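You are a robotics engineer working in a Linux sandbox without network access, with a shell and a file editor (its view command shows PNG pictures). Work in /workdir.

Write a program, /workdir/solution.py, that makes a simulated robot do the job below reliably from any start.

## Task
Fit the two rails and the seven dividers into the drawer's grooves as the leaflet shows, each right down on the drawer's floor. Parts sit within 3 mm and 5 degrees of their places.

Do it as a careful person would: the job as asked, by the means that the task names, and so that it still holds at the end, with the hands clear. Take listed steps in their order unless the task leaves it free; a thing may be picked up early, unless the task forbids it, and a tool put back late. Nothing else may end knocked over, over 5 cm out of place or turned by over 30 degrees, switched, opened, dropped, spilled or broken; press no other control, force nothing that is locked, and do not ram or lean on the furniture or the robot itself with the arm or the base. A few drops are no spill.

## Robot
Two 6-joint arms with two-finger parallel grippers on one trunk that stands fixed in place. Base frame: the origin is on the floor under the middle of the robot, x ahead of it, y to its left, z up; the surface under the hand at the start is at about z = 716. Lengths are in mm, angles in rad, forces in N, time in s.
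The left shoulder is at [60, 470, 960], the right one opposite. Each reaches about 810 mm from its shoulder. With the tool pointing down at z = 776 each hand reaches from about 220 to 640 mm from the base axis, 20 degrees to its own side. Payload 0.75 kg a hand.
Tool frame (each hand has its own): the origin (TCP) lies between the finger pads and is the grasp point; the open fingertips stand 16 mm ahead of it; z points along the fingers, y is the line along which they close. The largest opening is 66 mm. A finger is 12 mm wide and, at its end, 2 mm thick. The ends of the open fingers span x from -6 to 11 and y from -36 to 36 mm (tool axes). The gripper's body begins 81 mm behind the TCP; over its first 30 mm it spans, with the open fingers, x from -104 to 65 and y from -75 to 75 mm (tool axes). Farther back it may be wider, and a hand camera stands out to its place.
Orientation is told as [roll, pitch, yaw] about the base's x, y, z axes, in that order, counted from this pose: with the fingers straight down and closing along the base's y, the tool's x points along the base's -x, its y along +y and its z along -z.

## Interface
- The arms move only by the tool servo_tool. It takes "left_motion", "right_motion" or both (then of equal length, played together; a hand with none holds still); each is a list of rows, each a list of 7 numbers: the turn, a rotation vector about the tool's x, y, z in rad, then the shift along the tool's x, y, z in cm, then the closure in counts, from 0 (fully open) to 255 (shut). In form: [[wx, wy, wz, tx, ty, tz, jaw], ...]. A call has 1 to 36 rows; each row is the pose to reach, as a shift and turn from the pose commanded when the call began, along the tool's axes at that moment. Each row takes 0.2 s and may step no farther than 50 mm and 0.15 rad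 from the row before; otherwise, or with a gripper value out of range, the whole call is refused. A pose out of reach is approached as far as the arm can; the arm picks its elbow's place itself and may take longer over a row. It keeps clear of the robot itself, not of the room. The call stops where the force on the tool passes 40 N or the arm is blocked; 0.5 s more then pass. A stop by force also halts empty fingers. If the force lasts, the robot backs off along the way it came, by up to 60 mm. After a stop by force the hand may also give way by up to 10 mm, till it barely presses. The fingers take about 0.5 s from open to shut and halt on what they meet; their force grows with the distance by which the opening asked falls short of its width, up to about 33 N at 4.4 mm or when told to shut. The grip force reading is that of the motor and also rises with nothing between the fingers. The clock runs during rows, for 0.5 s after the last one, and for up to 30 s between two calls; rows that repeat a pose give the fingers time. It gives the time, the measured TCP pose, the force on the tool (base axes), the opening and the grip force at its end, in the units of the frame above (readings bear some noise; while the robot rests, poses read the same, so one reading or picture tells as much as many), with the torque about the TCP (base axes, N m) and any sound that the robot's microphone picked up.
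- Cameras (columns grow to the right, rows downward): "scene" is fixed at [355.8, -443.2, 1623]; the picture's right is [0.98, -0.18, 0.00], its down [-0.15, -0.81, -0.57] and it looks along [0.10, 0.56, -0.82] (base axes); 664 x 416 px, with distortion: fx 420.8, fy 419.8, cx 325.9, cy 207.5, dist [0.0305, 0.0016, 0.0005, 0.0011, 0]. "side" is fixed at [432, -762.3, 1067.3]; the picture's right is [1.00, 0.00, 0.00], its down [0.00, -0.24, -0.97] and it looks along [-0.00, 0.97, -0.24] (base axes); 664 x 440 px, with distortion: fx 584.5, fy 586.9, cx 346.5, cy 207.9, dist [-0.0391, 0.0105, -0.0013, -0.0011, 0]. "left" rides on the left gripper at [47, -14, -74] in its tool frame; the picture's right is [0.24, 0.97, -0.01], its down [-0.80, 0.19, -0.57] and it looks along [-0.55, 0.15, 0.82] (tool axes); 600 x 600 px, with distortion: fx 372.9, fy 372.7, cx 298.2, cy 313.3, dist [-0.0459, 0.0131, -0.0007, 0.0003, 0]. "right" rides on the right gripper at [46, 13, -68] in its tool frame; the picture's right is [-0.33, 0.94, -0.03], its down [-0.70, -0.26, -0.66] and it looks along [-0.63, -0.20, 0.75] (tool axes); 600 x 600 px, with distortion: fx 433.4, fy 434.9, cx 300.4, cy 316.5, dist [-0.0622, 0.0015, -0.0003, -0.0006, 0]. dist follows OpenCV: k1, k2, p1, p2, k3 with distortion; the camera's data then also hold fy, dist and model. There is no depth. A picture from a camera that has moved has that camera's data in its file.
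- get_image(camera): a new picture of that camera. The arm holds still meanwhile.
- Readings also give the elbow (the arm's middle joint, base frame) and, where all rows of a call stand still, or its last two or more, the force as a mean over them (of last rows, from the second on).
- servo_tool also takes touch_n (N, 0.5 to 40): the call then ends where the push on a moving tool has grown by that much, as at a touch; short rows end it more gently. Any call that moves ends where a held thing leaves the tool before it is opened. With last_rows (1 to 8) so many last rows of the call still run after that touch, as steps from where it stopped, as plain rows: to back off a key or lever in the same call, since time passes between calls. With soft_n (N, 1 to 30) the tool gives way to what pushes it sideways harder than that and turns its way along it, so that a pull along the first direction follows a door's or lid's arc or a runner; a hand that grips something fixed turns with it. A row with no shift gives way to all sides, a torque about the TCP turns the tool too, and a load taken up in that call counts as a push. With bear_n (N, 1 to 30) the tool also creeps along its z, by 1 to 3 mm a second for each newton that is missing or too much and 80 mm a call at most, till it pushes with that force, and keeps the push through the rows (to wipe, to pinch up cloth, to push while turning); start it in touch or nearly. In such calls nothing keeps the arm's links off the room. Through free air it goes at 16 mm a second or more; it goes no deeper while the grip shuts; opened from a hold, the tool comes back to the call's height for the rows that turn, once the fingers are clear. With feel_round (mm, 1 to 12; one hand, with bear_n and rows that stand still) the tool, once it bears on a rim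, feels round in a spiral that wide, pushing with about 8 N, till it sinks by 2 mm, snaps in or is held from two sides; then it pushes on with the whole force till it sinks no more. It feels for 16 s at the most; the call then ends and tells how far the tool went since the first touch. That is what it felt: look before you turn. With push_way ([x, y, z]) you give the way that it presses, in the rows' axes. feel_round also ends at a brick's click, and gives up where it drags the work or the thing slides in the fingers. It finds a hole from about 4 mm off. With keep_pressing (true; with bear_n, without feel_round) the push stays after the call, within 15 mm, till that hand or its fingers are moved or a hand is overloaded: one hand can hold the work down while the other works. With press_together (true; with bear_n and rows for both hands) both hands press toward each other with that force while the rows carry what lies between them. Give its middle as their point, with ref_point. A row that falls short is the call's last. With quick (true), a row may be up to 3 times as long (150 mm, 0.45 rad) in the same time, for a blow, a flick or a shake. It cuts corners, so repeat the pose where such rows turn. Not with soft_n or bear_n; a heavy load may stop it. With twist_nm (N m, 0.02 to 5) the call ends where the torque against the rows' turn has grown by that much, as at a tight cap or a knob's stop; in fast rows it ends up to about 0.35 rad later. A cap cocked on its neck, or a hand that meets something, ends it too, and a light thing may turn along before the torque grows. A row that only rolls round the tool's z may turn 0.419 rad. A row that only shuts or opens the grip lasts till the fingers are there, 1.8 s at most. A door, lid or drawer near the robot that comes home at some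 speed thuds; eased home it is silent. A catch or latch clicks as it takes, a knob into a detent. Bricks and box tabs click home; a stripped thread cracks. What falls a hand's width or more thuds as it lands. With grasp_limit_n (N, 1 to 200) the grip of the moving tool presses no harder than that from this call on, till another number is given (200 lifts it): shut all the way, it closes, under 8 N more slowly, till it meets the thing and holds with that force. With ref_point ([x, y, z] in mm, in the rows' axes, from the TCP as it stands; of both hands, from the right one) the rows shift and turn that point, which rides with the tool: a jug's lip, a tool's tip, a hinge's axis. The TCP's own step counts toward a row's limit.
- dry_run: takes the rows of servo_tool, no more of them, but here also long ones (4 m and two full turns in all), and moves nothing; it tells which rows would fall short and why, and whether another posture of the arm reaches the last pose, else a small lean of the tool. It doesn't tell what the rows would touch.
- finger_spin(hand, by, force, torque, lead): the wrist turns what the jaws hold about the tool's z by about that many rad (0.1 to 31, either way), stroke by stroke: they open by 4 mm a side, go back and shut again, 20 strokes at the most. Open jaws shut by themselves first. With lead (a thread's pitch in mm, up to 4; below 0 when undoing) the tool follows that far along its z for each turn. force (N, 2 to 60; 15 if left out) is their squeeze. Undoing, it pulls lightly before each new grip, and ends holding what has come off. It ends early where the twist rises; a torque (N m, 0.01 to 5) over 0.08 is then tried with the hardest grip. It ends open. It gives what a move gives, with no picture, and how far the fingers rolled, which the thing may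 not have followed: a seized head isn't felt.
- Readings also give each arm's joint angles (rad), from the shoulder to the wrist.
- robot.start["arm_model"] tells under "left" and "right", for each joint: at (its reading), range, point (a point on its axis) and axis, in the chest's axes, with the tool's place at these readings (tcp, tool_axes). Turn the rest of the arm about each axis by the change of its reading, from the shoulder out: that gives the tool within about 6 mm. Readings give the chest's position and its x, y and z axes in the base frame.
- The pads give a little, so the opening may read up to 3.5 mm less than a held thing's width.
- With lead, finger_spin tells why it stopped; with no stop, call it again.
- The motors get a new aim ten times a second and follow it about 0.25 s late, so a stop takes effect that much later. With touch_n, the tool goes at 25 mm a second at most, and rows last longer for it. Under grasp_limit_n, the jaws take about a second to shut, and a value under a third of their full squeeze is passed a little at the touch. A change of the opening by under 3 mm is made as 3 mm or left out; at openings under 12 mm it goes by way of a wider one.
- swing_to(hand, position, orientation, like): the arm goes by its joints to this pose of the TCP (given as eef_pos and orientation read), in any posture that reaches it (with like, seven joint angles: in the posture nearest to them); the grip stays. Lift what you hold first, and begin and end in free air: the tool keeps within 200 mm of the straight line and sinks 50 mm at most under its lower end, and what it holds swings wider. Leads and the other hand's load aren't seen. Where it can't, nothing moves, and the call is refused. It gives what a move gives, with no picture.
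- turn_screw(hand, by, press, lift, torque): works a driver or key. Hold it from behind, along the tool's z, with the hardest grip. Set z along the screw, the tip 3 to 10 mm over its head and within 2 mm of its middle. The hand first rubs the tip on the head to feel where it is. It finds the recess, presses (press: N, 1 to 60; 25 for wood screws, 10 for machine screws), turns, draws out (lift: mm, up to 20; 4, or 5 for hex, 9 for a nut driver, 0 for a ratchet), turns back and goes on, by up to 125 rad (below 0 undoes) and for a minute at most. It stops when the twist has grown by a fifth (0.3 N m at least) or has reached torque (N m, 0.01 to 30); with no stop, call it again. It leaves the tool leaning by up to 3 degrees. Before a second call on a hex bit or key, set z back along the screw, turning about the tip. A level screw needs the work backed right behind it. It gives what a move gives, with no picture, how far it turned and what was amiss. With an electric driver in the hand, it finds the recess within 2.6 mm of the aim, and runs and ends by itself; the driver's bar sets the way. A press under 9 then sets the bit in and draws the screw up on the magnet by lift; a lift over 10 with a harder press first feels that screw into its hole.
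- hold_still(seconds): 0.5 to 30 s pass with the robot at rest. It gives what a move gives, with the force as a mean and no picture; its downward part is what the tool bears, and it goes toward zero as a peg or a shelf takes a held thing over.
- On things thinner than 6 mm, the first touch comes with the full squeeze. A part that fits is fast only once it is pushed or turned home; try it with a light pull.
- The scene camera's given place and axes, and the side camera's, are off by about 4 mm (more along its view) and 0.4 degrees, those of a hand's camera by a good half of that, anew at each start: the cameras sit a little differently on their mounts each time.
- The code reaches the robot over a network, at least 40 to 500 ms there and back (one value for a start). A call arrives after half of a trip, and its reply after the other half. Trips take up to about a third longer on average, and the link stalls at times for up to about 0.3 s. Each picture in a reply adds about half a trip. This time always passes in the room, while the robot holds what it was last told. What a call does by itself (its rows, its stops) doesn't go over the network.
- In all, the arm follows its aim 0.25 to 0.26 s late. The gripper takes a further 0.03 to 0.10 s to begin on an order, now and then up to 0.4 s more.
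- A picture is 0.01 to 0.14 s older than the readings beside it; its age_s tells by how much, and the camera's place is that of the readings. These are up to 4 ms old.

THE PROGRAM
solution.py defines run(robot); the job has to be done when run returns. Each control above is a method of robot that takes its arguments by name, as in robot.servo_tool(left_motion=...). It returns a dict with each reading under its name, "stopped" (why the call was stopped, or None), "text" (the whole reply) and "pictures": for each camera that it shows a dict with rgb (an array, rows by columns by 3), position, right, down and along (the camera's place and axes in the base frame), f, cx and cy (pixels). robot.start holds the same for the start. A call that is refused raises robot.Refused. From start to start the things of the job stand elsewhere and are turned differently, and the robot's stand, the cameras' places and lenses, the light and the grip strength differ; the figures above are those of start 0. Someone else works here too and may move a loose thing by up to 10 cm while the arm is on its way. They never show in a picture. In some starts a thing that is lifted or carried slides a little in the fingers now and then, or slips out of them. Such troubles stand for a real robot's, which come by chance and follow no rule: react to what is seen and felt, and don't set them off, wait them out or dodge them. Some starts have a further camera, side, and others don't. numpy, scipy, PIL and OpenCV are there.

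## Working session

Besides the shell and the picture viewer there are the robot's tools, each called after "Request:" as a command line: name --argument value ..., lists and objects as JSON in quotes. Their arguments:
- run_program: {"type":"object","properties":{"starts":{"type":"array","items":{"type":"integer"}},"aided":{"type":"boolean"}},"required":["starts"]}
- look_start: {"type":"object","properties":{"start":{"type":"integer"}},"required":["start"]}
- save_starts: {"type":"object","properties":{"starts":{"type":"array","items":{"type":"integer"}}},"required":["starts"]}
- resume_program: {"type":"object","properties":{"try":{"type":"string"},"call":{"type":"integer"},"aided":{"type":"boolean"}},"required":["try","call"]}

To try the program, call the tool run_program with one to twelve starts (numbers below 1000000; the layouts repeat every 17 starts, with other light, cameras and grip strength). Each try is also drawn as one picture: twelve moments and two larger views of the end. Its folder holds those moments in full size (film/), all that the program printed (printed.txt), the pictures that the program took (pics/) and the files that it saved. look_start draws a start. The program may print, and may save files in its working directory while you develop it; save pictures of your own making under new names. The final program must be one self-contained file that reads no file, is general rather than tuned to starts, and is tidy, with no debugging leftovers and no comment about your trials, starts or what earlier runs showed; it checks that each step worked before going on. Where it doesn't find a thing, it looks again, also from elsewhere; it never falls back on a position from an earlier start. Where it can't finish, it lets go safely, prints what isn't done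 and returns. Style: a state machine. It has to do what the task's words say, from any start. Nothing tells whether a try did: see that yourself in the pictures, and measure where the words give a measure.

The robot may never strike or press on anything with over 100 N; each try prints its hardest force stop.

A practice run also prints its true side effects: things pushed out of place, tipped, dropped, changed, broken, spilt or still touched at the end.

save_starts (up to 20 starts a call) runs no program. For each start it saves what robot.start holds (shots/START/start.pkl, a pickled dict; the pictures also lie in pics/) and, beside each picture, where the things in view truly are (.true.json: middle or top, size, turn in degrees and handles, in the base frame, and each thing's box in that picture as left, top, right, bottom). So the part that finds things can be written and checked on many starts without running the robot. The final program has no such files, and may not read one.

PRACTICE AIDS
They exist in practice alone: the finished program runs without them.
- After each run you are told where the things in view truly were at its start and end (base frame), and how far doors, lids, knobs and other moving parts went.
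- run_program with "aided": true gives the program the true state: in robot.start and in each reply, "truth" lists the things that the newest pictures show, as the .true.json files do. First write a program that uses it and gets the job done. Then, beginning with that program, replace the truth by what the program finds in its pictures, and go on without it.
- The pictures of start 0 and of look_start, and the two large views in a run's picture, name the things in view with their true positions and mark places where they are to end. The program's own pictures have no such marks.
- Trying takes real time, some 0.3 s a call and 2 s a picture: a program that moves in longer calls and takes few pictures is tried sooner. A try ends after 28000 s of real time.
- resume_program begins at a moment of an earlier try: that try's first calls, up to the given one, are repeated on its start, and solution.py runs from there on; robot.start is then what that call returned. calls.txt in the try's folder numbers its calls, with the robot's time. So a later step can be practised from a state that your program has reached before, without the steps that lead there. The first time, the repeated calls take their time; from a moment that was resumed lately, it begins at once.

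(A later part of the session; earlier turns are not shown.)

```bash
cd /workdir && cat src/6_job.py
```

```text
# -------------------------------------------------------------------------------------------- job

GROOVE_MIDDLE = 0.8             # how far along its slot a part is shifted to have its corner amid the groove
DOWN_WITHIN = 2.2               # how far above the floor a part may be measured and count as down
NUDGE = np.array([3, 3, 1, 0.01, 0.005, 0.04])      # how far a standing part may be from where it was seen
SLIDE = np.array([4, 0.2, 6, 0.005, 0.06, 0.015])   # how far a part may slide in the fingers
PROUD = np.array([0.3, 0.3, 5, 0.01, 0.02, 0])      # how far a part may stand out of its grooves


class Job:
    """The state machine. Each state is a method that does one step, checks it and returns the next."""

    PATIENCE = 15               # how often a state may be entered for one slot

    def __init__(self, robot):
        self.world = World(robot)
        self.planner = Planner(self.world)
        self.slot = self.leg = self.source = None
        self.visits = Counter()

    def run(self):
        state = self.find_drawer
        while state:
            log('STATE', state.__name__, self.slot)  #dbg
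            self.visits[state, self.slot] += 1
            if self.tries(state) > self.PATIENCE:
                state = self.give_up
            try:
                state = state()
            except (Dropped, Hindered) as trouble:
                print(trouble)
                log('TROUBLE', trouble)  #dbg
                remedy = self.note_drop if isinstance(trouble, Dropped) else self.back_off
                state = {self.give_up: self.finish, self.finish: self.report}.get(state, remedy)

    # helpers

    def tries(self, state):
        return self.visits[state, self.slot]

    def travel(self, arm, joints):
        if joints is None:
            raise Hindered(f"the {arm.side} arm does not reach")
        route = self.planner.route(arm, joints)
        if route is None:
            self.park(self.world.other(arm))
            route = self.planner.route(arm, joints)
        if route is None:
            raise Hindered(f"the {arm.side} arm has no clear route")
        if np.abs(joints - arm.joints).max() > 0.003:
            arm.drive(route, 30 if arm.held else 40)

    def park(self, arm, spot=(290, 340, 1000)):
        """Draws the arm back to a spot on its own side, if it has a route there."""
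        route = self.planner.route(arm, arm.solve(pose(np.multiply(spot, (1, np.sign(arm.shoulder[1]), 1))) @ DOWN))
        if route:
            arm.drive(route, 40)

    def regard(self, part, arms, jolt):
        """Measures the drawer, the fitted rails and the part with these arms' cameras; whether it showed."""
        world, seen = self.world, False
        marks = [slot.part for slot in world.slots if slot.kind == "rail" and slot.part not in (None, part)]
        for arm in arms:
            picture = world.look(arm.camera)
            for body in (world.drawer, *marks):
                world.locate(picture, body)
            seen = world.locate(picture, part, jolt) or seen
        return seen

    def glance(self, jolt):
        """Measures the part in work with the working hand's camera; whether it showed."""
        return self.world.locate(self.world.look(self.leg.arm.camera), self.leg.part, jolt)

    def holding(self, place):
        """The tool's pose that has the held part at this place."""
        return place @ inverse(self.leg.part.local)

    def has_slid(self):
        """Whether the part has moved so far in the fingers that it should be grasped anew."""
        planned, actual = self.leg.target_turn @ self.leg.grasp, inverse(self.leg.part.local)
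        tip = apply(actual, Arm.FINGERTIP)
        along, _, up = tip - apply(planned, Arm.FINGERTIP)
        turn = np.linalg.norm(twist(inverse(planned) @ actual)[3:])
        return abs(along) > 8 or up < -8 or tip[2] > self.world.scale.value * HEIGHT / 2 - 6 or turn > 0.17

    def watch_held(self):
        """Measures the held part with both hands' cameras; whether it showed."""
        arm, part = self.leg.arm, self.leg.part
        part.loosen((0.4, 0.05, 0.4, 0.002, 0.008, 0.25 / SIZES[part.kind][0]))
        self.world.drawer.loosen((0.1, 0.1, 0, 0, 0, 0.0003))
        seen = self.regard(part, (self.world.other(arm), arm), SLIDE)
        log(' feet', self.slot.feet(part.place).ravel(), 'over rims', self.slot.feet(part.place)[:, 2] - self.slot.rims, 'in hand', twist(self.leg.target_turn @ self.leg.grasp @ part.local) * (1, 1, 1, 1e3, 1e3, 1e3), seen)  #dbg
        return seen

    def let_go(self):
        """Takes the strain off the arm, so that it does not spring aside, then opens and lifts the hand."""
        arm, part = self.leg.arm, self.leg.part
        arm.held = None
        arm.glide(arm.place, free=False)
        arm.grip(self.world.size(part.kind)[1] + JAW_ROOM)
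        self.withdraw(arm, 65)

    def withdraw(self, arm, height):
        arm.glide(raised(arm.place, height))
        arm.grip(OPEN)

    def stand_at(self, target):
        """Stands the held part on a level surface."""
        arm, part = self.leg.arm, self.leg.part
        self.travel(arm, arm.reach(self.holding(raised(target, 60))))
        part.loosen((0.5, 0, 0.5, 0, 0.01, 0))
        if not self.glance(SLIDE):
            self.bring_to_watch(self.world.other(arm), part.place, arm.boxes(arm.joints)[1:])
            self.regard(part, (self.world.other(arm), arm), 2 * SLIDE)
        log(' in hand', twist(self.leg.target_turn @ self.leg.grasp @ part.local) * (1, 1, 1, 1e3, 1e3, 1e3))  #dbg
        arm.settle(self.holding(raised(target, 6)), 1.0)
        arm.glide(self.holding(raised(target, -3)), pace=3, free=False)
        log(' set down', twist(inverse(target) @ part.place) * (1, 1, 1, 1e3, 1e3, 1e3))  #dbg
        part.put(None, twisted(target, twist(inverse(target) @ part.place) * (1, 1, 0, 0, 0, 1)),
                 (1.5, 1.5, 0.7, 0.003, 0.001, 0.02))
        self.let_go()

    def bring_to_watch(self, watcher, place, hindrances=(), staying=0.0):
        """Points a hand's camera at the face of a part of the present kind at this place."""
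        def liking(joints, eye):
            offset = apply(inverse(place), eye[:3, 3])
            _, facing, steep = np.abs(unit(offset))
            near = np.abs(joints - watcher.joints).max() < (0.003 if staying > 0 else 0.5)
            return 0.6 * min(facing, 0.75) + min(steep, 0.55) - np.linalg.norm(offset) / 700 + staying * near

        half = self.world.size(self.slot.kind) / 2 * (1, 0, 1)
        face = apply(place, lattice(corners((0, 0, 4) - half, half), 25))
        self.travel(watcher, self.planner.viewpoint(watcher, face, (170, 400), liking, hindrances)[0])

    def work_in(self, end, shifts):
        """Lowers that end of the part, and stirs it toward its groove if it catches; whether it got under the rim.

        The stirring goes from side to side, and along the slot from the first of the shifts to the second.
        """
        slot, arm, part = self.slot, self.leg.arm, self.leg.part
        along = across = 0.0
        for sway, sides in ((0, (0, 0)), (1.5, (0, 1, -1, 0)), (2.5, (1, 0.5, -1, -0.5, 0.5, 0))):
            stances = [slot.stance(slot.entry_heights[1 + end] - 1.3 * sway, shifts[beat % 2] - along,
                                   np.array([1 - end, 1]) * (sway * side - across)) for beat, side in enumerate(sides)]
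            arm.glide(*map(self.holding, stances), pace=3, free=False)
            if not self.watch_held() or self.has_slid():
                break
            x, y, z = slot.feet(part.place)[end]
            if z < slot.throats[end]:
                log('IN', slot.kind, end, sway)  #dbg
                return True
            if max(abs(x), abs(y)) > 3.5:
                break
            along, across = np.clip(2 * x, 0, 3) if end else (x - GROOVE_MIDDLE) / 2, 0.7 * y
        log('MISSED', slot.kind, end)  #dbg
        return False

    # states

    def find_drawer(self):
        """Looks for the drawer: first as the arms stand, then with each hand in turn high over the table."""
        world, tries = self.world, self.tries(self.find_drawer)
        if tries > 1 or self.slot:
            self.park(world.arms[tries % 2])
            self.park(world.arms[1 - tries % 2], RANDOM.uniform((260, 70, 1040), (330, 170, 1070)))
        return self.calibrate if world.find_drawer() else self.find_drawer

    def calibrate(self):
        """Each hand looks at the drawer from many sides, which tells the errors of its arm and camera."""
        world = self.world
        for arm in world.arms:
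            self.park(world.other(arm))
            visited, sightings = [arm.joints], 0

            def novelty(joints, _):
                unlike = np.minimum(np.abs(visited - joints) * (2, 1.5, 1, 1, 1, 0.6), 0.8)
                return np.linalg.norm(unlike, axis=1).min() - 0.25 * np.abs(joints - visited[-1]).max() ** 2

            while sightings < 7 and len(visited) < sightings + 6:
                top = np.array([HALF_WIDTH, HALF_LENGTH, WALL_TOP + 3])
                rim = apply(world.drawer.place, lattice(corners(top * (-1, -1, 1), top), 60))
                self.travel(arm, self.planner.viewpoint(arm, rim, (200, 380), novelty)[0])
                visited.append(arm.joints)
                sightings += bool(world.locate(world.look(arm.camera), world.drawer))
            log('CAL', arm.side, arm.errors[:2].ravel() * 1e3, twist(inverse(arm.camera.mount) @ arm.camera.local) * (1, 1, 1, 1e3, 1e3, 1e3), 'drawer', twist(world.drawer.place), 'scale', world.scale.value * 100)  #dbg
            if sightings < 5:
                return self.find_drawer
        return self.plan

    def plan(self):
        """Takes the leaflet's next step and chooses part, arm and grasp for it."""
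        world = self.world
        if world.drawer_lost:
            return self.find_drawer
        self.slot = slot = next((slot for slot in world.slots if not slot.checked), None)
        if not slot:
            return self.inspect
        if slot.part:
            return self.check
        parts = [part for part in world.loose_parts() if part.kind == slot.kind and part.known]
        if not parts:
            return self.survey
        self.planner.whim = 0.15 * max(self.tries(self.approach) - 1, 0)
        self.leg = self.planner.next_leg(slot, [part for part in parts if part.place[2, 3] > DECK_TOP] or parts)
        if self.leg: log('LEG', self.slot, self.leg.arm.side, self.leg.cost, 'grasp', twist(self.leg.grasp @ pose(Arm.FINGERTIP) @ DOWN), 'from', self.leg.part.place[:3, 3], 'to', 'slot' if self.leg.target is None else self.leg.target[:3, 3], 'gap', self.leg.gap)  #dbg
        return self.approach if self.leg else self.survey

    def survey(self):
        """Looks over the end of the board where parts of the wanted kind stand, or the deck if one was left there."""
        world, rails = self.world, self.slot.kind == "rail"
        parts = [part for part in world.loose_parts() if (part.kind == "rail") == rails]
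        ground = world.drawer.place @ pose((0, 300 if rails else -300, 0))
        staged = [part for part in parts if part.place[2, 3] > DECK_TOP]
        if staged and (staged[0].known or self.tries(self.survey) % 2 == 0):
            parts, ground = staged, pose((DECK_FRONT - BOARD[0], staged[0].place[1, 3], DECK_TOP))
        arm = min(world.arms, key=lambda arm: np.linalg.norm(arm.shoulder - ground[:3, 3]))
        for part in parts:
            part.known = False
        half = np.array([150, 120, 0]) * min(1 + 0.2 * (self.tries(self.survey) - 1), 1.6)
        zone = apply(raised(ground, HEIGHT), lattice(corners(-half, half), 30))
        crowd = [(ground, np.array([[(-200, -180, 0), (200, 180, HEIGHT - 1)]]))]
        pictures, wanted = [], np.ones(len(zone))

        def liking(_, eye):
            apart = min((np.linalg.norm(eye[:3, 3] - picture.place[:3, 3]) for picture in pictures), default=0)
            return 0.6 * unit(eye[:3, 3] - ground[:3, 3])[2] + min(apart, 100) / 300

        for _ in range(4 if rails else 5):
            joints, shown = self.planner.viewpoint(arm, zone, (200, 310), liking, crowd, wanted)
            self.travel(arm, joints)
            pictures.append(world.look(arm.camera))
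            world.locate(pictures[-1], world.drawer)
            wanted[shown] *= 0.4
        world.find_standing(pictures, parts, ground, (BOARD[0], 150))
        if self.tries(self.survey) > 2 and parts is not staged:
            world.find_standing(pictures, parts, raised(ground, -BOARD[2]), (270, 240))
        return self.plan

    def approach(self):
        """Brings the open hand over the part and finds it there anew."""
        arm, part, leg = self.leg.arm, self.leg.part, self.leg
        self.travel(arm, arm.reach(raised(part.place @ leg.source_turn @ leg.grasp, lift_for(part.kind))))
        part.loosen((1.5, 1.5, 0.5, 0, 0, 2 / SIZES[part.kind][0]))
        if not self.glance(NUDGE):
            log('UNSEEN at approach')  #dbg
            return self.survey
        return self.pick

    def pick(self):
        """Takes hold of the part and lifts it."""
        def grasp(height=0):
            return raised(part.place @ leg.source_turn @ leg.grasp, height)

        arm, part, leg = self.leg.arm, self.leg.part, self.leg
        thickness = self.world.size(part.kind)[1]
        arm.grip(thickness + JAW_ROOM)
        arm.settle(grasp(36), 2.0)
        part.loosen((0.5, 0.5, 0.5, 0.003, 0.003, 0.003))
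        if self.glance(NUDGE) is False:
            log('UNSEEN before pick')  #dbg
            self.withdraw(arm, 40)
            return self.survey
        arm.glide(grasp(28), grasp(), pace=8)
        log(' grasp miss', twist(inverse(grasp()) @ arm.place) * (1, 1, 1, 1e3, 1e3, 1e3))  #dbg
        arm.grip(0)
        log(' width', arm.opening)  #dbg
        if not thickness - 4 < arm.opening < thickness + 2:
            log('EMPTY')  #dbg
            self.let_go()
            return self.survey
        # The jaws centre the part between them and leave it as it stood within their plane.
        shift = twist(leg.grasp @ inverse(arm.place) @ part.place @ leg.source_turn) * (1, 0, 1, 0, 1, 0)
        self.source = part.place @ leg.source_turn @ leg.target_turn
        part.put(arm, twisted(inverse(leg.grasp), shift) @ leg.target_turn, (1, 0.25, 1.5, 0.005, 0.01, 0.005))
        arm.held = part
        arm.glide(raised(arm.place, lift_for(part.kind)))
        return self.carry if leg.target is None else self.set_down

    def set_down(self):
        """Stands the part down for another grasp."""
        planned = self.leg.target is not None and not self.has_slid() and self.tries(self.back_off) < 2
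        self.stand_at(self.leg.target if planned else self.planner.resting_place(self.leg.arm, self.source))
        self.glance(NUDGE)
        return self.plan

    def carry(self):
        """Takes the part over its slot and brings the other hand's camera to watch."""
        slot, arm, part = self.slot, self.leg.arm, self.leg.part
        above = arm.reach(self.holding(raised(slot.place, lift_for(part.kind))))
        if above is None or self.has_slid() or self.world.drawer_lost or self.tries(self.carry) % 5 == 0:
            log('REGRASP', self.has_slid(), above is None)  #dbg
            return self.set_down
        self.travel(arm, above)
        entry = slot.stance(slot.rims)
        sweep = [item for place in (entry, raised(slot.place, self.leg.gap), part.place)
                 for item in arm.boxes(arm.solve(self.holding(place)))[1:]]
        self.bring_to_watch(self.world.other(arm), entry, sweep, 0.12 if self.tries(self.carry) == 1 else -0.3)
        if not self.watch_held():
            part.loosen(SLIDE / 2)
            return self.carry
        return self.carry if self.has_slid() or self.world.drawer.misses else self.align

    def align(self):
        """Brings the part's leading corner just over the middle of its groove."""
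        slot, arm, part = self.slot, self.leg.arm, self.leg.part
        stances = [slot.stance(slot.entry_heights[0] + height, GROOVE_MIDDLE) for height in (9, 3, 2, 1.5, 1, 0.5)]
        arm.glide(*map(self.holding, stances[:2]))
        self.watch_held()
        for stance in stances[2:]:
            log(' miss', slot.feet(part.place)[0] - slot.feet(stance)[0])  #dbg
            if np.abs(slot.feet(part.place) - slot.feet(stance))[0, :2].max() < 0.7:
                break
            arm.glide(self.holding(stance))
        return self.enter_lead

    def enter_lead(self):
        """Sets the leading end into its groove."""
        entered = self.work_in(0, (GROOVE_MIDDLE + 0.3, GROOVE_MIDDLE - 0.6))
        return self.enter_tail if entered else self.lift_out

    def enter_tail(self):
        """Slides the leading end to its groove's bottom, which lines up the other end, and sets that in."""
        slot, arm, part = self.slot, self.leg.arm, self.leg.part
        for _ in range(3):
            arm.glide(self.holding(slot.stance(slot.entry_heights[1], -1.8)), pace=3, free=False)
            log(' slid', slot.feet(part.place).ravel())  #dbg
            if self.has_slid() or np.abs(slot.feet(part.place)[0, :2] + (0.5, 0)).max() > 2:
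                log('LEADOUT', slot.kind)  #dbg
                break
            if self.work_in(1, (-2.0, -0.3)):
                return self.lower
        return self.lift_out

    def lift_out(self):
        """Draws a part that does not go in clear of the grooves again."""
        arm, part = self.leg.arm, self.leg.part
        height = lift_for(part.kind) - self.slot.feet(part.place)[:, 2].min()
        arm.glide(raised(arm.place, height), pace=5, free=False)
        self.world.drawer.loosen((1.5, 1.5, 0, 0, 0, 0.004))
        part.loosen(SLIDE / 4)
        return self.carry

    def lower(self):
        """Slides the part down its grooves, a short way at first; rocks it if it sticks, and lets go."""
        slot, arm, part, gap = self.slot, self.leg.arm, self.leg.part, self.leg.gap
        stalls, height = 0, slot.height(part)
        while height > gap + 4 and stalls < 4 and slot.stray(part) < 3 and not self.has_slid():
            stride = 12 + 3 * stalls if stalls or height > slot.throats[1] - 7 else 1.5 * HEIGHT
            level = raised(slot.place, max(height - stride, (gap or -3) - 4 * stalls))
            slants = (0.025, -0.025, 0.02, -0.02, 0) if stalls else (0,)
            if stalls: log('ROCK', slot.kind, stalls)  #dbg
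            arm.glide(*(self.holding(level @ pose(turn=(0, slant, 0))) for slant in slants), pace=4, free=False)
            self.watch_held()
            stalls, height = stalls + (slot.height(part) > height - 5), slot.height(part)
        if slot.stray(part) >= 3 or height > min(gap + 20, HEIGHT - 4):
            log('STUCK', height, slot.stray(part))  #dbg
            return self.lift_out
        self.world.seat(part, slot)
        self.let_go()
        return self.check

    def check(self):
        """Looks whether the part stands in its slot, right down on the floor."""
        world, slot = self.world, self.slot
        arms = sorted(world.arms, key=lambda arm: -np.linalg.norm(arm.place[:3, 3] - slot.place[:3, 3]))
        if self.tries(self.check) > 1:
            arms.sort(key=lambda arm: -np.linalg.norm(arm.shoulder - slot.place[:3, 3]))
            self.park(arms[0])
            self.bring_to_watch(arms[1], raised(slot.place, HEIGHT), staying=-0.3)
        world.seat(slot.part, slot)
        seen = self.regard(slot.part, arms, PROUD * min(self.tries(self.check), 3))
        log('SEATED', self.slot, self.slot.feet(slot.part.place).ravel(), seen)  #dbg
        slot.checked = seen and slot.height(slot.part) < DOWN_WITHIN
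        if slot.checked:
            world.seat(slot.part, slot)
        elif not seen and self.tries(self.check) % 4 == 0:
            log('LOST')  #dbg
            slot.part.known, slot.part = False, None
        else:
            return self.check if self.tries(self.check) % 2 else self.press
        return self.plan

    def press(self):
        """Pushes a part that stands proud down with the shut fingertips."""
        touch = self.planner.touch(self.slot)
        log('PRESS', touch is not None)  #dbg
        if touch:
            arm, tool = touch
            self.travel(arm, arm.reach(raised(tool, 60)))
            self.world.locate(self.world.look(arm.camera), self.world.drawer)
            arm.grip(1)
            arm.settle(raised(tool, 50), 1.0)
            arm.glide(raised(tool, -12), pace=5, free=False)
            log(' pressed', twist(inverse(tool) @ arm.place)[:3])  #dbg
            self.withdraw(arm, 60)
        return self.check

    def inspect(self):
        """Looks over the finished drawer with both hands, in case a later step has lifted a part."""
        world = self.world
        tops = np.array([raised(slot.place, HEIGHT)[:3, 3] for slot in world.slots])
        for slot in world.slots:
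            world.seat(slot.part, slot)
        for arm in world.arms:
            self.park(world.other(arm))
            self.travel(arm, self.planner.viewpoint(arm, tops, (240, 340), lambda _, eye: eye[2, 2] / 2)[0])
            picture = world.look(arm.camera)
            world.locate(picture, world.drawer)
            for slot in world.slots:
                world.locate(picture, slot.part, PROUD)
        for slot in world.slots:
            slot.checked = slot.height(slot.part) < DOWN_WITHIN
        log('inspected', np.array([slot.feet(slot.part.place)[:, 2].max() for slot in world.slots]))  #dbg
        return self.finish if all(slot.checked for slot in world.slots) else self.plan

    def back_off(self):
        """Lifts the hands clear after a motion that failed, and takes the work up again."""
        world = self.world
        for arm in world.arms:
            if arm.clearance(arm.joints, arm.opening, world.obstacles(arm.held)) < (40 if arm.held else 10):
                arm.glide(raised(arm.place, 70), free=False)
            if not arm.held:
                arm.grip(OPEN)
        if self.leg and self.leg.arm.held:
            return self.carry if self.leg.target is None else self.set_down
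        if self.slot and self.tries(self.back_off) > 1 and not world.drawer_lost:
            return self.survey
        return self.plan if self.tries(self.plan) or self.slot else self.find_drawer

    def note_drop(self):
        """Clears the empty hand, and looks for the part in its grooves or where it was taken from."""
        world, slot, arm, part = self.world, self.slot, self.leg.arm, self.leg.part
        if slot.stray(part) < 6:
            world.seat(part, slot)
        else:
            world.rest(part, self.source, NUDGE / 2)
        arm.held = None
        self.withdraw(arm, 30)
        return self.plan

    def give_up(self):
        """Stands a part that is still in hand down."""
        if self.leg and self.leg.arm.held:
            self.leg.arm.glide(raised(self.leg.arm.place, 60), pace=5, free=False)
            self.stand_at(self.planner.resting_place(self.leg.arm, self.source))
        return self.finish

    def finish(self):
        for arm in self.world.arms:
            self.park(arm)
        return self.report

    def report(self):
        missing = [str(slot) for slot in self.world.slots if not slot.checked]
        print("Not done: " + ", ".join(missing) if missing else "All parts are fitted.")


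def run(robot):
    Job(robot).run()
```

```bash
cd /workdir && cat src/5_plan.py src/4_world.py
```

```text
# --------------------------------------------------------------------------------------- planning

Leg = namedtuple("Leg", "cost arm part grasp source_turn target target_turn gap")
Option = namedtuple("Option", "cost turn gap")

DOWN = pose(turn=(0, np.pi, 0))
JAW_ROOM = 8.0                  # how much wider than a part the jaws open among the others
HAND_OVER_COST = 1.5
RAIL_GRIPS = (-78, -66, -30, -18, 20, 30)       # places along a rail that lie between its grooves


def lift_for(kind):
    """How far above its place a part is clear of what stands around."""
    return 105.0 if kind == "rail" else 72.0


class Planner:
    """Chooses grasps, routes and viewpoints."""

    def __init__(self, world):
        self.world = world
        self.whim = 0.0         # a random share in the costs, so that a second attempt differs from the first

    def grasps(self, kind, depths=(26, 20, 15, 10)):
        """Costs and tool poses on a part, the cheapest first: by its faces, from above, leaning along it."""
        length, _, height = self.world.size(kind)
        offsets = (*np.linspace(13 - length / 2, length / 2 - 13, 5), 8 - length / 2)
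        result = []
        for lean, offset, depth in itertools.product(np.arange(-0.48, 1.15, 0.08),
                                                     RAIL_GRIPS if kind == "rail" else offsets, depths):
            tool = pose((offset, 0, height / 2 - depth), (0, -lean, 0)) @ DOWN @ pose(-Arm.FINGERTIP)
            imbalance = 2 * (offset / length) ** 2 + 12 * (offset / length) ** 4 + (offset / 72) ** 4
            cost = 1.5 * lean ** 2 + imbalance + 0.003 * (26 - depth) ** 2
            result.append((cost + self.whim * RANDOM.random(), tool))
        return sorted(result, key=lambda grasp: grasp[0])

    def stages(self, kind):
        """Places for a part on the robot's deck."""
        height = DECK_TOP + self.world.size(kind)[2] / 2
        return [pose((70, y, height), (0, 0, np.pi / 2 + yaw)) for yaw in (0, -0.55, 0.55) for y in (0, -130, 130)]

    def option(self, arm, kind, place, grasp, obstacles, gaps):
        """The best way round to have a part in this grasp at a place, or the least of gaps above it."""
        best = Option(np.inf, None, 0)
        opening = self.world.size(kind)[1] + JAW_ROOM
        for turn in HALF_TURNS:
            tool = place @ turn @ grasp
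            above = arm.reach(raised(tool, lift_for(kind)), spare=0.5)
            if above is None or arm.clearance(above, OPEN, obstacles) < 5:
                continue
            for gap in gaps:
                joints = arm.reach(raised(tool, gap), spare=0.5)
                room = -1 if joints is None else arm.clearance(joints, opening, obstacles)
                if room > 0:
                    lack = 1 - np.minimum(arm.spare(joints), arm.spare(above))
                    cost = (0.3 * np.exp(lack) + 0.2 * np.exp(4 * lack)).sum()
                    cost += 0.8 * np.exp(-room / 2.5) + 0.15 * np.sqrt(gap) + (gap / 40) ** 4
                    best = min(best, Option(cost, turn, gap), key=lambda option: option.cost)
                    break
        return best

    def next_leg(self, slot, parts):
        """The first leg of the best way of one of the parts into the slot, straight or by the deck."""
        world, kind, grasps = self.world, slot.kind, self.grasps(slot.kind)

        def options(place, part=None, gaps=(0,)):
            obstacles = world.obstacles(part)
            return lru_cache(None)(lambda arm, index: self.option(arm, kind, place, grasps[index][1], obstacles, gaps))

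        def improve(best, part, takes, target, gives, extra=0.0):
            for (index, (cost, grasp)), arm in itertools.product(enumerate(grasps), world.arms):
                if extra + cost < best.cost and extra + cost + gives(arm, index).cost < best.cost:
                    take, give = takes(arm, index), gives(arm, index)
                    total = extra + cost + take.cost + give.cost
                    if total < best.cost:
                        best = Leg(total, arm, part, grasp, take.turn, target, give.turn, give.gap)
            return best

        best = nothing = Leg(np.inf, *[None] * 7)
        fits = options(slot.place, gaps=range(0, 41, 4))
        sources = [(part, options(part.place, part)) for part in parts]
        for source in sources:
            best = improve(best, *source, None, fits)
        for stage in self.stages(kind) if best.cost > HAND_OVER_COST else ():
            there = options(stage)
            onward = improve(nothing, None, there, None, fits, HAND_OVER_COST).cost
            for source in sources:
                best = improve(best, *source, stage, there, onward)
        return None if best is nothing else best

    def resting_place(self, arm, source):
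        """Where the arm best stands the part that it holds: on the deck, or else where it came from."""
        part, obstacles = arm.held, self.world.obstacles(arm.held)
        options = [(self.option(arm, part.kind, place, inverse(part.local), obstacles, (0,)), place)
                   for place in self.stages(part.kind)]
        option, place = min(options, key=lambda pair: pair[0].cost)
        return source if option.turn is None else place @ option.turn

    def touch(self, slot):
        """An arm, and its tool's pose with the fingertips on a part in this slot; or None."""
        obstacles, best = self.world.obstacles(slot.part), (np.inf, None)
        for (cost, grasp), arm in itertools.product(self.grasps(slot.kind, depths=(0,)), self.world.arms):
            if cost < best[0]:
                option = self.option(arm, slot.kind, slot.place, grasp, obstacles, range(0, 31, 3))
                if cost + option.cost + option.gap < best[0]:
                    best = cost + option.cost + option.gap, (arm, raised(slot.place @ option.turn @ grasp, option.gap))
        return best[1]

    def route(self, arm, goal):
        """Joint angles to go through that keep the arm and its load clear of everything, or None."""
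        world, other, start = self.world, self.world.other(arm), arm.joints
        obstacles, cargo = world.obstacles(arm.held, other.boxes(other.joints)), None
        if arm.held:
            half = world.size(arm.held.kind) / 2
            cargo = apply(arm.held.local, lattice(corners(-half, half), 12))

        def room(joints):
            return arm.clearance(joints, arm.opening, obstacles, cargo)

        def clear(a, b):
            for joints in np.linspace(b, a, int(np.abs(b - a) @ (24, 24, 16, 8, 8, 6)) + 1, endpoint=False):
                spot = arm.tool(joints)[:3, 3]
                if room(joints) < min(20, *(least - 2 + 0.2 * np.linalg.norm(spot - end) for end, least in ends)):
                    return False
            return True

        if room(goal) < min(15, arm.clearance(goal, arm.opening, world.obstacles(arm.held), cargo)):
            return None
        ends = [(arm.tool(joints)[:3, 3], room(joints)) for joints in (start, goal)]
        if clear(start, goal):
            return [goal]
        for attempt in range(80):
            detours = (0, -0.1 * (attempt % 4 + 1), 0, 0, 0, 0) + RANDOM.normal(size=(2, 6)) * 0.02 * (attempt // 4)
            first, second = np.clip((start, goal) + detours, Arm.LOWEST, Arm.HIGHEST)
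            if clear(start, first) and clear(goal, second) and clear(first, second):
                return [first, second, goal]
        return None

    def viewpoint(self, arm, points, distances, liking, more=(), weights=None):
        """Joint angles from which the arm's camera sees the points well, and which of them it sees.

        liking rates joint angles with the camera's pose; more are further poses with boxes in the way.
        """
        world, camera, target = self.world, arm.camera, np.average(points, 0, weights)
        hidden = camera.covered_by(arm.clouds(arm.joints, OPEN)[0])
        screens = [(body.place, body.shape.bulk * world.scale.value) for body in world.bodies()
                   if body.parent not in world.arms] + list(more)
        bearing = pose(turn=(0, 0, np.arctan2(*(target - arm.shoulder)[1::-1])))
        choices = [arm.joints]
        for _ in range(3000):
            sideways, outward, roll, right, down = RANDOM.uniform((-.6, -1.2, -1.8, -.25, -.6), (.6, .4, 1.8, .25, .1))
            tool = bearing @ pose(turn=(sideways, outward, 0)) @ pose(turn=(0, 0, roll)) @ DOWN
            spot = unit(np.array([right, down, 1])) * RANDOM.uniform(*distances)
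            joints = arm.reach(pose(target - apply(tool @ camera.local, spot)) @ tool, spare=1.4)
            choices += [] if joints is None else [joints]
            if len(choices) > 400:
                break
        rated = []
        for joints in choices:
            eye = arm.tool(joints) @ camera.local
            back = inverse(eye)
            shown = camera.shows(apply(back, points), hidden, [(back @ place, boxes) for place, boxes in screens])
            rated.append((np.average(shown, weights=weights) + liking(joints, eye), joints, shown))
        obstacles, doubt = world.obstacles(more=more), arm.doubt()
        for rating, joints, shown in sorted(rated, key=lambda entry: -entry[0]):
            if arm.clearance(joints, OPEN, obstacles) > 22 + 1.5 * doubt:
                log('  viewpoint', arm.side, rating, shown.mean(), joints, 'doubt', doubt)  #dbg
                return joints, shown
        raise Hindered(f"the {arm.side} camera has no clear viewpoint")


# ------------------------------------------------------------------------------------------ world

class Slot:
    """A place that the leaflet gives to a part."""

    def __init__(self, world, kind, lane, groove):
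        self.world, self.kind, self.lane, self.groove = world, kind, lane, groove
        self.part, self.checked = None, False

    def __str__(self):
        return f"rail {self.lane + 1}" if self.kind == "rail" else f"{self.kind} divider in groove {self.groove}"

    @property
    def mouths(self):
        """Where its two grooves end at the top, in the drawer's frame; the one to enter first leads."""
        scale = self.world.scale.value
        if self.kind == "rail":
            return scale * np.array([(RAIL_X[self.lane], side * HALF_LENGTH, WALL_TOP) for side in (-1, 1)])
        y = PITCH * (3 - self.groove)
        ends = [(RAIL_X[rail] - side * RAIL_CORE, y, FLOOR + HEIGHT) if rail in (0, 1)
                else (side * HALF_WIDTH, y, WALL_TOP) for side, rail in ((-1, self.lane - 1), (1, self.lane))]
        return scale * np.array(sorted(ends, key=lambda end: -end[2]))

    @property
    def rims(self):
        """The heights of the mouths above the drawer's floor."""
        return self.mouths[:, 2] - FLOOR * self.world.scale.value

    @property
    def throats(self):
        """The heights under which a part's corners have passed the lead-ins of the grooves."""
        return self.rims - (RAMP_DROP + 1 if self.kind == "rail" else 2.6)

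    @property
    def entry_heights(self):
        """Heights of a part's lower corners: over the slot, with the leading one in, and with both in."""
        rims = self.rims
        stagger = 15 if self.kind == "rail" else max(rims[0] - rims[1], 8)
        over = rims + (3, 3 + stagger)
        return over, over - stagger, rims[1] + 2 - stagger - np.array([min(over[1] - over[0], 3.5), 0])

    @property
    def place(self):
        a, b = self.mouths
        middle = (*(a + b)[:2] / 2, (FLOOR + HEIGHT / 2) * self.world.scale.value)
        return self.world.drawer.place @ pose(middle, (0, 0, np.arctan2(b[1] - a[1], b[0] - a[0])))

    def feet(self, place):
        """How far the two lower corners of a part at this place are from where they belong."""
        length, _, height = self.world.size(self.kind)
        ends = np.array([(-length, 0, -height), (length, 0, -height)]) / 2
        return apply(inverse(self.place) @ place, ends) - ends

    def height(self, part):
        return self.feet(part.place)[:, 2].max()

    def stray(self, part):
        return np.abs(self.feet(part.place)[:, :2]).max()

    def stance(self, heights, shift=0.0, sideways=(0, 0)):
        """The pose of a part that has its lower corners so high, and so far along and beside the slot."""
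        length, _, height = self.world.size(self.kind)
        turn = np.array([0, heights[0] - heights[1], sideways[1] - sideways[0]]) / length
        sole = pose((shift, np.mean(sideways), np.mean(heights) - height / 2), turn)
        return self.place @ sole @ pose((0, 0, height / 2))


class World:
    """What is known of the robot and the things, and how pictures add to it."""

    DRAWER_SEEN, PART_SEEN, PART_FOUND = 0.41, 0.24, 0.36       # least merits of a fit

    def __init__(self, robot):
        self.robot, self.belief = robot, Belief()
        self.scale = Scale(self.belief)
        self.arms = [Arm(robot, side, self.belief) for side in ("left", "right")]
        self.scene_camera = Camera(self.belief, "scene", robot.start["pictures"]["scene"])
        self.drawer = Body(self.belief, "drawer", drawer_shape())
        self.parts = [Body(self.belief, kind, SHAPES[kind]) for kind, _, _ in LEAFLET]
        self.slots = [Slot(self, *step) for step in LEAFLET]
        for arm in self.arms:
            self.sight_fingers(arm)

    def other(self, arm):
        return self.arms[arm is self.arms[0]]

    def size(self, kind):
        return self.scale.value * np.array(SIZES[kind])

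    def bodies(self, but=None):
        return [body for body in (self.drawer, *self.parts) if body.known and body is not but]

    def loose_parts(self):
        return [part for part in self.parts if all(slot.part is not part for slot in self.slots)]

    def obstacles(self, but=None, more=()):
        """The things, the room and the robot's fixed parts; more are further poses with boxes."""
        items = [(body.place, body.shape.bulk * self.scale.value, 0) for body in self.bodies(but)]
        items += [(place, boxes, 10) for place, boxes in more]
        deck, mast = [(-240, -610, 700), (DECK_FRONT, 610, DECK_TOP)], [(-250, -50, 800), (-150, 50, 1800)]
        bases = [(arm.shoulder - (100, 100, 130), arm.shoulder + (100, 100, -75)) for arm in self.arms]
        items.append((pose(), [deck, mast, *bases], 1))
        if self.drawer.known:
            table, riser = [(-900, -1200, -300), (900, 1200, -BOARD[2])], [(172, -245, -15), (380, 245, 60)]
            leaflet = self.drawer.place @ pose((176, 0, 57), (0, -0.94, 0))
            ys = apply(self.drawer.place, corners(np.negative(BOARD), BOARD))[:, 1]
            right, left = min(ys.min() - 70, -480), max(ys.max() + 70, 480)
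            room = [[(260, -900, 0), (900, right, 1300)], [(260, left, 0), (900, 900, 1300)]]
            items += [(self.drawer.place, [table, riser], 0), (leaflet, [[(0, -240, -80), (335, 240, 0)]], 12),
                      (pose(), room, 0)]
        else:
            items.append((pose(), [[(DECK_FRONT, -900, 0), (1200, 900, 880)], [(500, -900, 0), (1200, 900, 1100)]], 0))
        return obstacles_from(items)

    def view(self, eye, place):
        result = inverse(eye) @ place
        result[:3, 3] /= self.scale.value
        return result

    def screens(self, eye, but=None):
        return [(self.view(eye, body.place), body.shape.solids) for body in self.bodies(but)]

    def look(self, camera):
        data = self.robot.get_image(camera=camera.name)["pictures"][camera.name]
        if camera.parent:
            camera.parent.note_place(stated_place(data) @ inverse(camera.mount))
        clouds = []
        for arm in self.arms:
            fingers, links = arm.clouds(arm.joints, arm.opening)
            clouds += fingers if arm is camera.parent else fingers + links
        return Picture(camera, data["rgb"], camera.covered_by(clouds))

    def sight_fingers(self, arm):
        """Measures how a hand's camera sits by the open fingers in its first picture."""
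        def predict():
            slope = np.zeros((6, Belief.SIZE))
            slope[:, arm.camera.span] = -adjoint(arm.camera.local)
            return inverse(arm.camera.local), slope

        rgb = self.robot.start["pictures"][arm.side]["rgb"]
        view, slope = predict()
        fit = Picture(arm.camera, rgb, np.zeros(rgb.shape[:2], bool)).match(
            fingers_shape(arm.opening), view, slope @ self.belief.covariance @ slope.T)
        if fit and fit.merit > 0.6:
            self.belief.fuse(predict, fit)
            arm.camera.loosen((0.4, 0.4, 0.6, 0.002, 0.002, 0.001))
        log('FINGERS', fit.merit, twist(inverse(arm.camera.mount) @ arm.camera.local) * (1, 1, 1, 1e3, 1e3, 1e3))  #dbg

    def predict(self, camera, body):
        """The body's expected view, and the derivative of its twist by the state."""
        view = self.view(camera.place, body.place)
        slope = adjoint(inverse(body.place)) @ (body.slope() - camera.slope())
        slope[:3] /= self.scale.value
        slope[:3, self.scale.span.start] = inverse(view)[:3, 3]
        return view, slope

    def match(self, picture, body, spread=np.zeros(6)):
        view, slope = self.predict(picture.camera, body)
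        prior = slope @ self.belief.covariance @ slope.T + np.diag(np.square(spread))
        return picture.match(body.shape, view, prior, self.screens(picture.camera.place, body))

    def sinks(self, eye, part, view):
        """Whether a part in this view would have sunk into the drawer's floor or into what it stood on."""
        half, back = np.array(SIZES[part.kind]) / 2, inverse(self.view(eye, self.drawer.place))
        before, after = (apply(back @ seen, corners(-half, half))[:, 2].min()
                         for seen in (self.view(eye, part.place), view))
        return after < min(before, FLOOR) - 2.5

    def locate(self, picture, body, jolt=None):
        """Measures a body in the newest picture: True if it is there, False if not, None if out of sight.

        jolt is the spread of a sudden shift that a part may or may not have made.
        """
        fit, least = self.match(picture, body), self.DRAWER_SEEN if body is self.drawer else self.PART_SEEN
        jolted = None if jolt is None else self.match(picture, body, jolt)
        if jolted and jolted.merit > max(least, fit.merit if fit else 0) + 0.1:
            if not self.sinks(picture.camera.place, body, jolted.view):
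                log('jolt', body.kind, fit and fit.merit, jolted.merit, twist(inverse(self.predict(picture.camera, body)[0]) @ jolted.view) * (1, 1, 1, 1e3, 1e3, 1e3))  #dbg
                body.loosen(jolt)
                fit = jolted
        if fit is None or fit.count < 150 and body is self.drawer:
            return None
        view, slope = self.predict(picture.camera, body); d = twist(inverse(view) @ fit.view)  #dbg
        log('  see', picture.camera.name, body.kind, 'n', fit.count, 'sup', fit.support, 'merit', fit.merit, d * (1, 1, 1, 1e3, 1e3, 1e3))  #dbg
        spy(self, picture, body, fit)  #dbg
        body.misses = body.misses + 1 if fit.merit < least else 0
        if body.misses:
            return False
        self.belief.fuse(lambda: self.predict(picture.camera, body), fit)
        picture.place = picture.camera.place
        rec('see', cam=picture.camera.name, kind=body.kind, view=self.view(picture.place, body.place), place=body.place, eye=picture.place, scale=self.scale.value, parent=type(body.parent).__name__, others=[(b.kind, self.view(picture.place, b.place)) for b in self.bodies(body)], arms=[(a.joints, a.opening, a.camera.local) for a in self.arms], sup=fit.support, n=fit.count)  #dbg
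        return True

    @property
    def drawer_lost(self):
        return not self.drawer.known or self.drawer.misses > 1

    def find_drawer(self):
        """Searches every camera's picture for the drawer's rim, and takes the place where most of it fits."""
        def evidence(find):
            self.drawer.put(None, raised(find[1], -WALL_TOP), (25, 25, 9, 3e-4, 3e-4, 0.06))
            fit = self.match(find[0], self.drawer)
            return fit.count * (fit.merit - self.DRAWER_SEEN) if fit else -np.inf

        for part in self.loose_parts():
            part.known &= part.parent is not self.drawer
        plane, rim = pose((460, 0, TABLE_ABOUT + BOARD[2] + WALL_TOP)), (2 * HALF_WIDTH + WALL, 2 * HALF_LENGTH + WALL)
        pictures = [self.look(camera) for camera in (self.scene_camera, *(arm.camera for arm in self.arms))]
        yaws = np.arange(-0.7, 0.7, 0.03)
        finds = [(picture, place) for picture in pictures
                 for place in itertools.islice(rectangles([picture], plane, (240, 330), rim, 5, yaws), 4)]
        best = max(finds, key=evidence, default=None)
        self.drawer.known = bool(best and evidence(best) > 60 and self.locate(best[0], self.drawer))
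        for picture in pictures:
            if self.drawer.known and picture is not best[0]:
                self.locate(picture, self.drawer)
        return self.drawer.known

    def weigh(self, pictures, kind, place):
        """Shifts a supposed part on its support till it fits the pictures best: evidence, support and pose."""
        sights = []
        for picture in pictures:
            view = self.view(picture.place, place)
            outline = picture.outline(SHAPES[kind], view, self.screens(picture.place), 4.0)
            if len(outline.points) > 5:
                sights.append((picture, outline, view))
        if len(sights) < 2:
            return 0, 0, place
        best, lengths = np.zeros(6), np.array([outline.step @ outline.weight for _, outline, _ in sights])
        for blur in (3.0, 2.0, 1.4):
            trials = best + RANDOM.normal(size=(150, 6)) * (4, 1.5, 0, 0, 0, 3 / SIZES[kind][0]) * blur ** 2 / 9
            shown = lengths @ [picture.support(outline, view, trials, blur) for picture, outline, view in sights]
            best = trials[shown.argmax()]
        return shown.max() - 0.25 * lengths.sum(), shown.max() / lengths.sum(), twisted(place, best)

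    def find_standing(self, pictures, parts, ground, extent):
        """Searches the pictures for these parts, standing on the plane ground within that extent of its origin."""
        finds = []
        for kind in sorted({part.kind for part in parts if not part.known}):
            length, thickness, height = self.size(kind)
            cell, step = (2.5, 0.015) if kind == "rail" else (1.5, 0.04)
            yaws = np.arange(0, np.pi, step)
            tops = rectangles(pictures, raised(ground, height), extent, (length, thickness), cell, yaws)
            for top in itertools.islice(tops, 18):
                finds.append((*self.weigh(pictures, kind, raised(top, -height / 2)), kind))
        for evidence, support, place, kind in sorted(finds, key=lambda find: -find[0]):
            part = next((part for part in parts if part.kind == kind and not part.known), None)
            half = self.size(kind) / 2 * (0.9, 0.9, 0.5)
            free = gaps_to(self.obstacles(), apply(place, lattice(corners(-half, half), 4))).min() > 0
            if support > .33 and (free or part): log('  cand', kind, evidence, support, place[:3, 3], twist(place)[5], 'free' if free else '', 'TAKEN' if part and free and support > self.PART_FOUND else '')  #dbg
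            if part and free and support > self.PART_FOUND:
                self.rest(part, place, (1.5, 1, 0.2, 0.003, 0.001, 2 / SIZES[kind][0]))

    def seat(self, part, slot):
        slot.part, length = part, SIZES[part.kind][0]
        self.rest(part, slot.place, (0.3, 0.25, 0.4, 0.006, 0.4 / length, 0.4 / length))

    def rest(self, part, place, spread):
        part.put(self.drawer, inverse(self.drawer.place) @ place, spread)
        part.known = True
```

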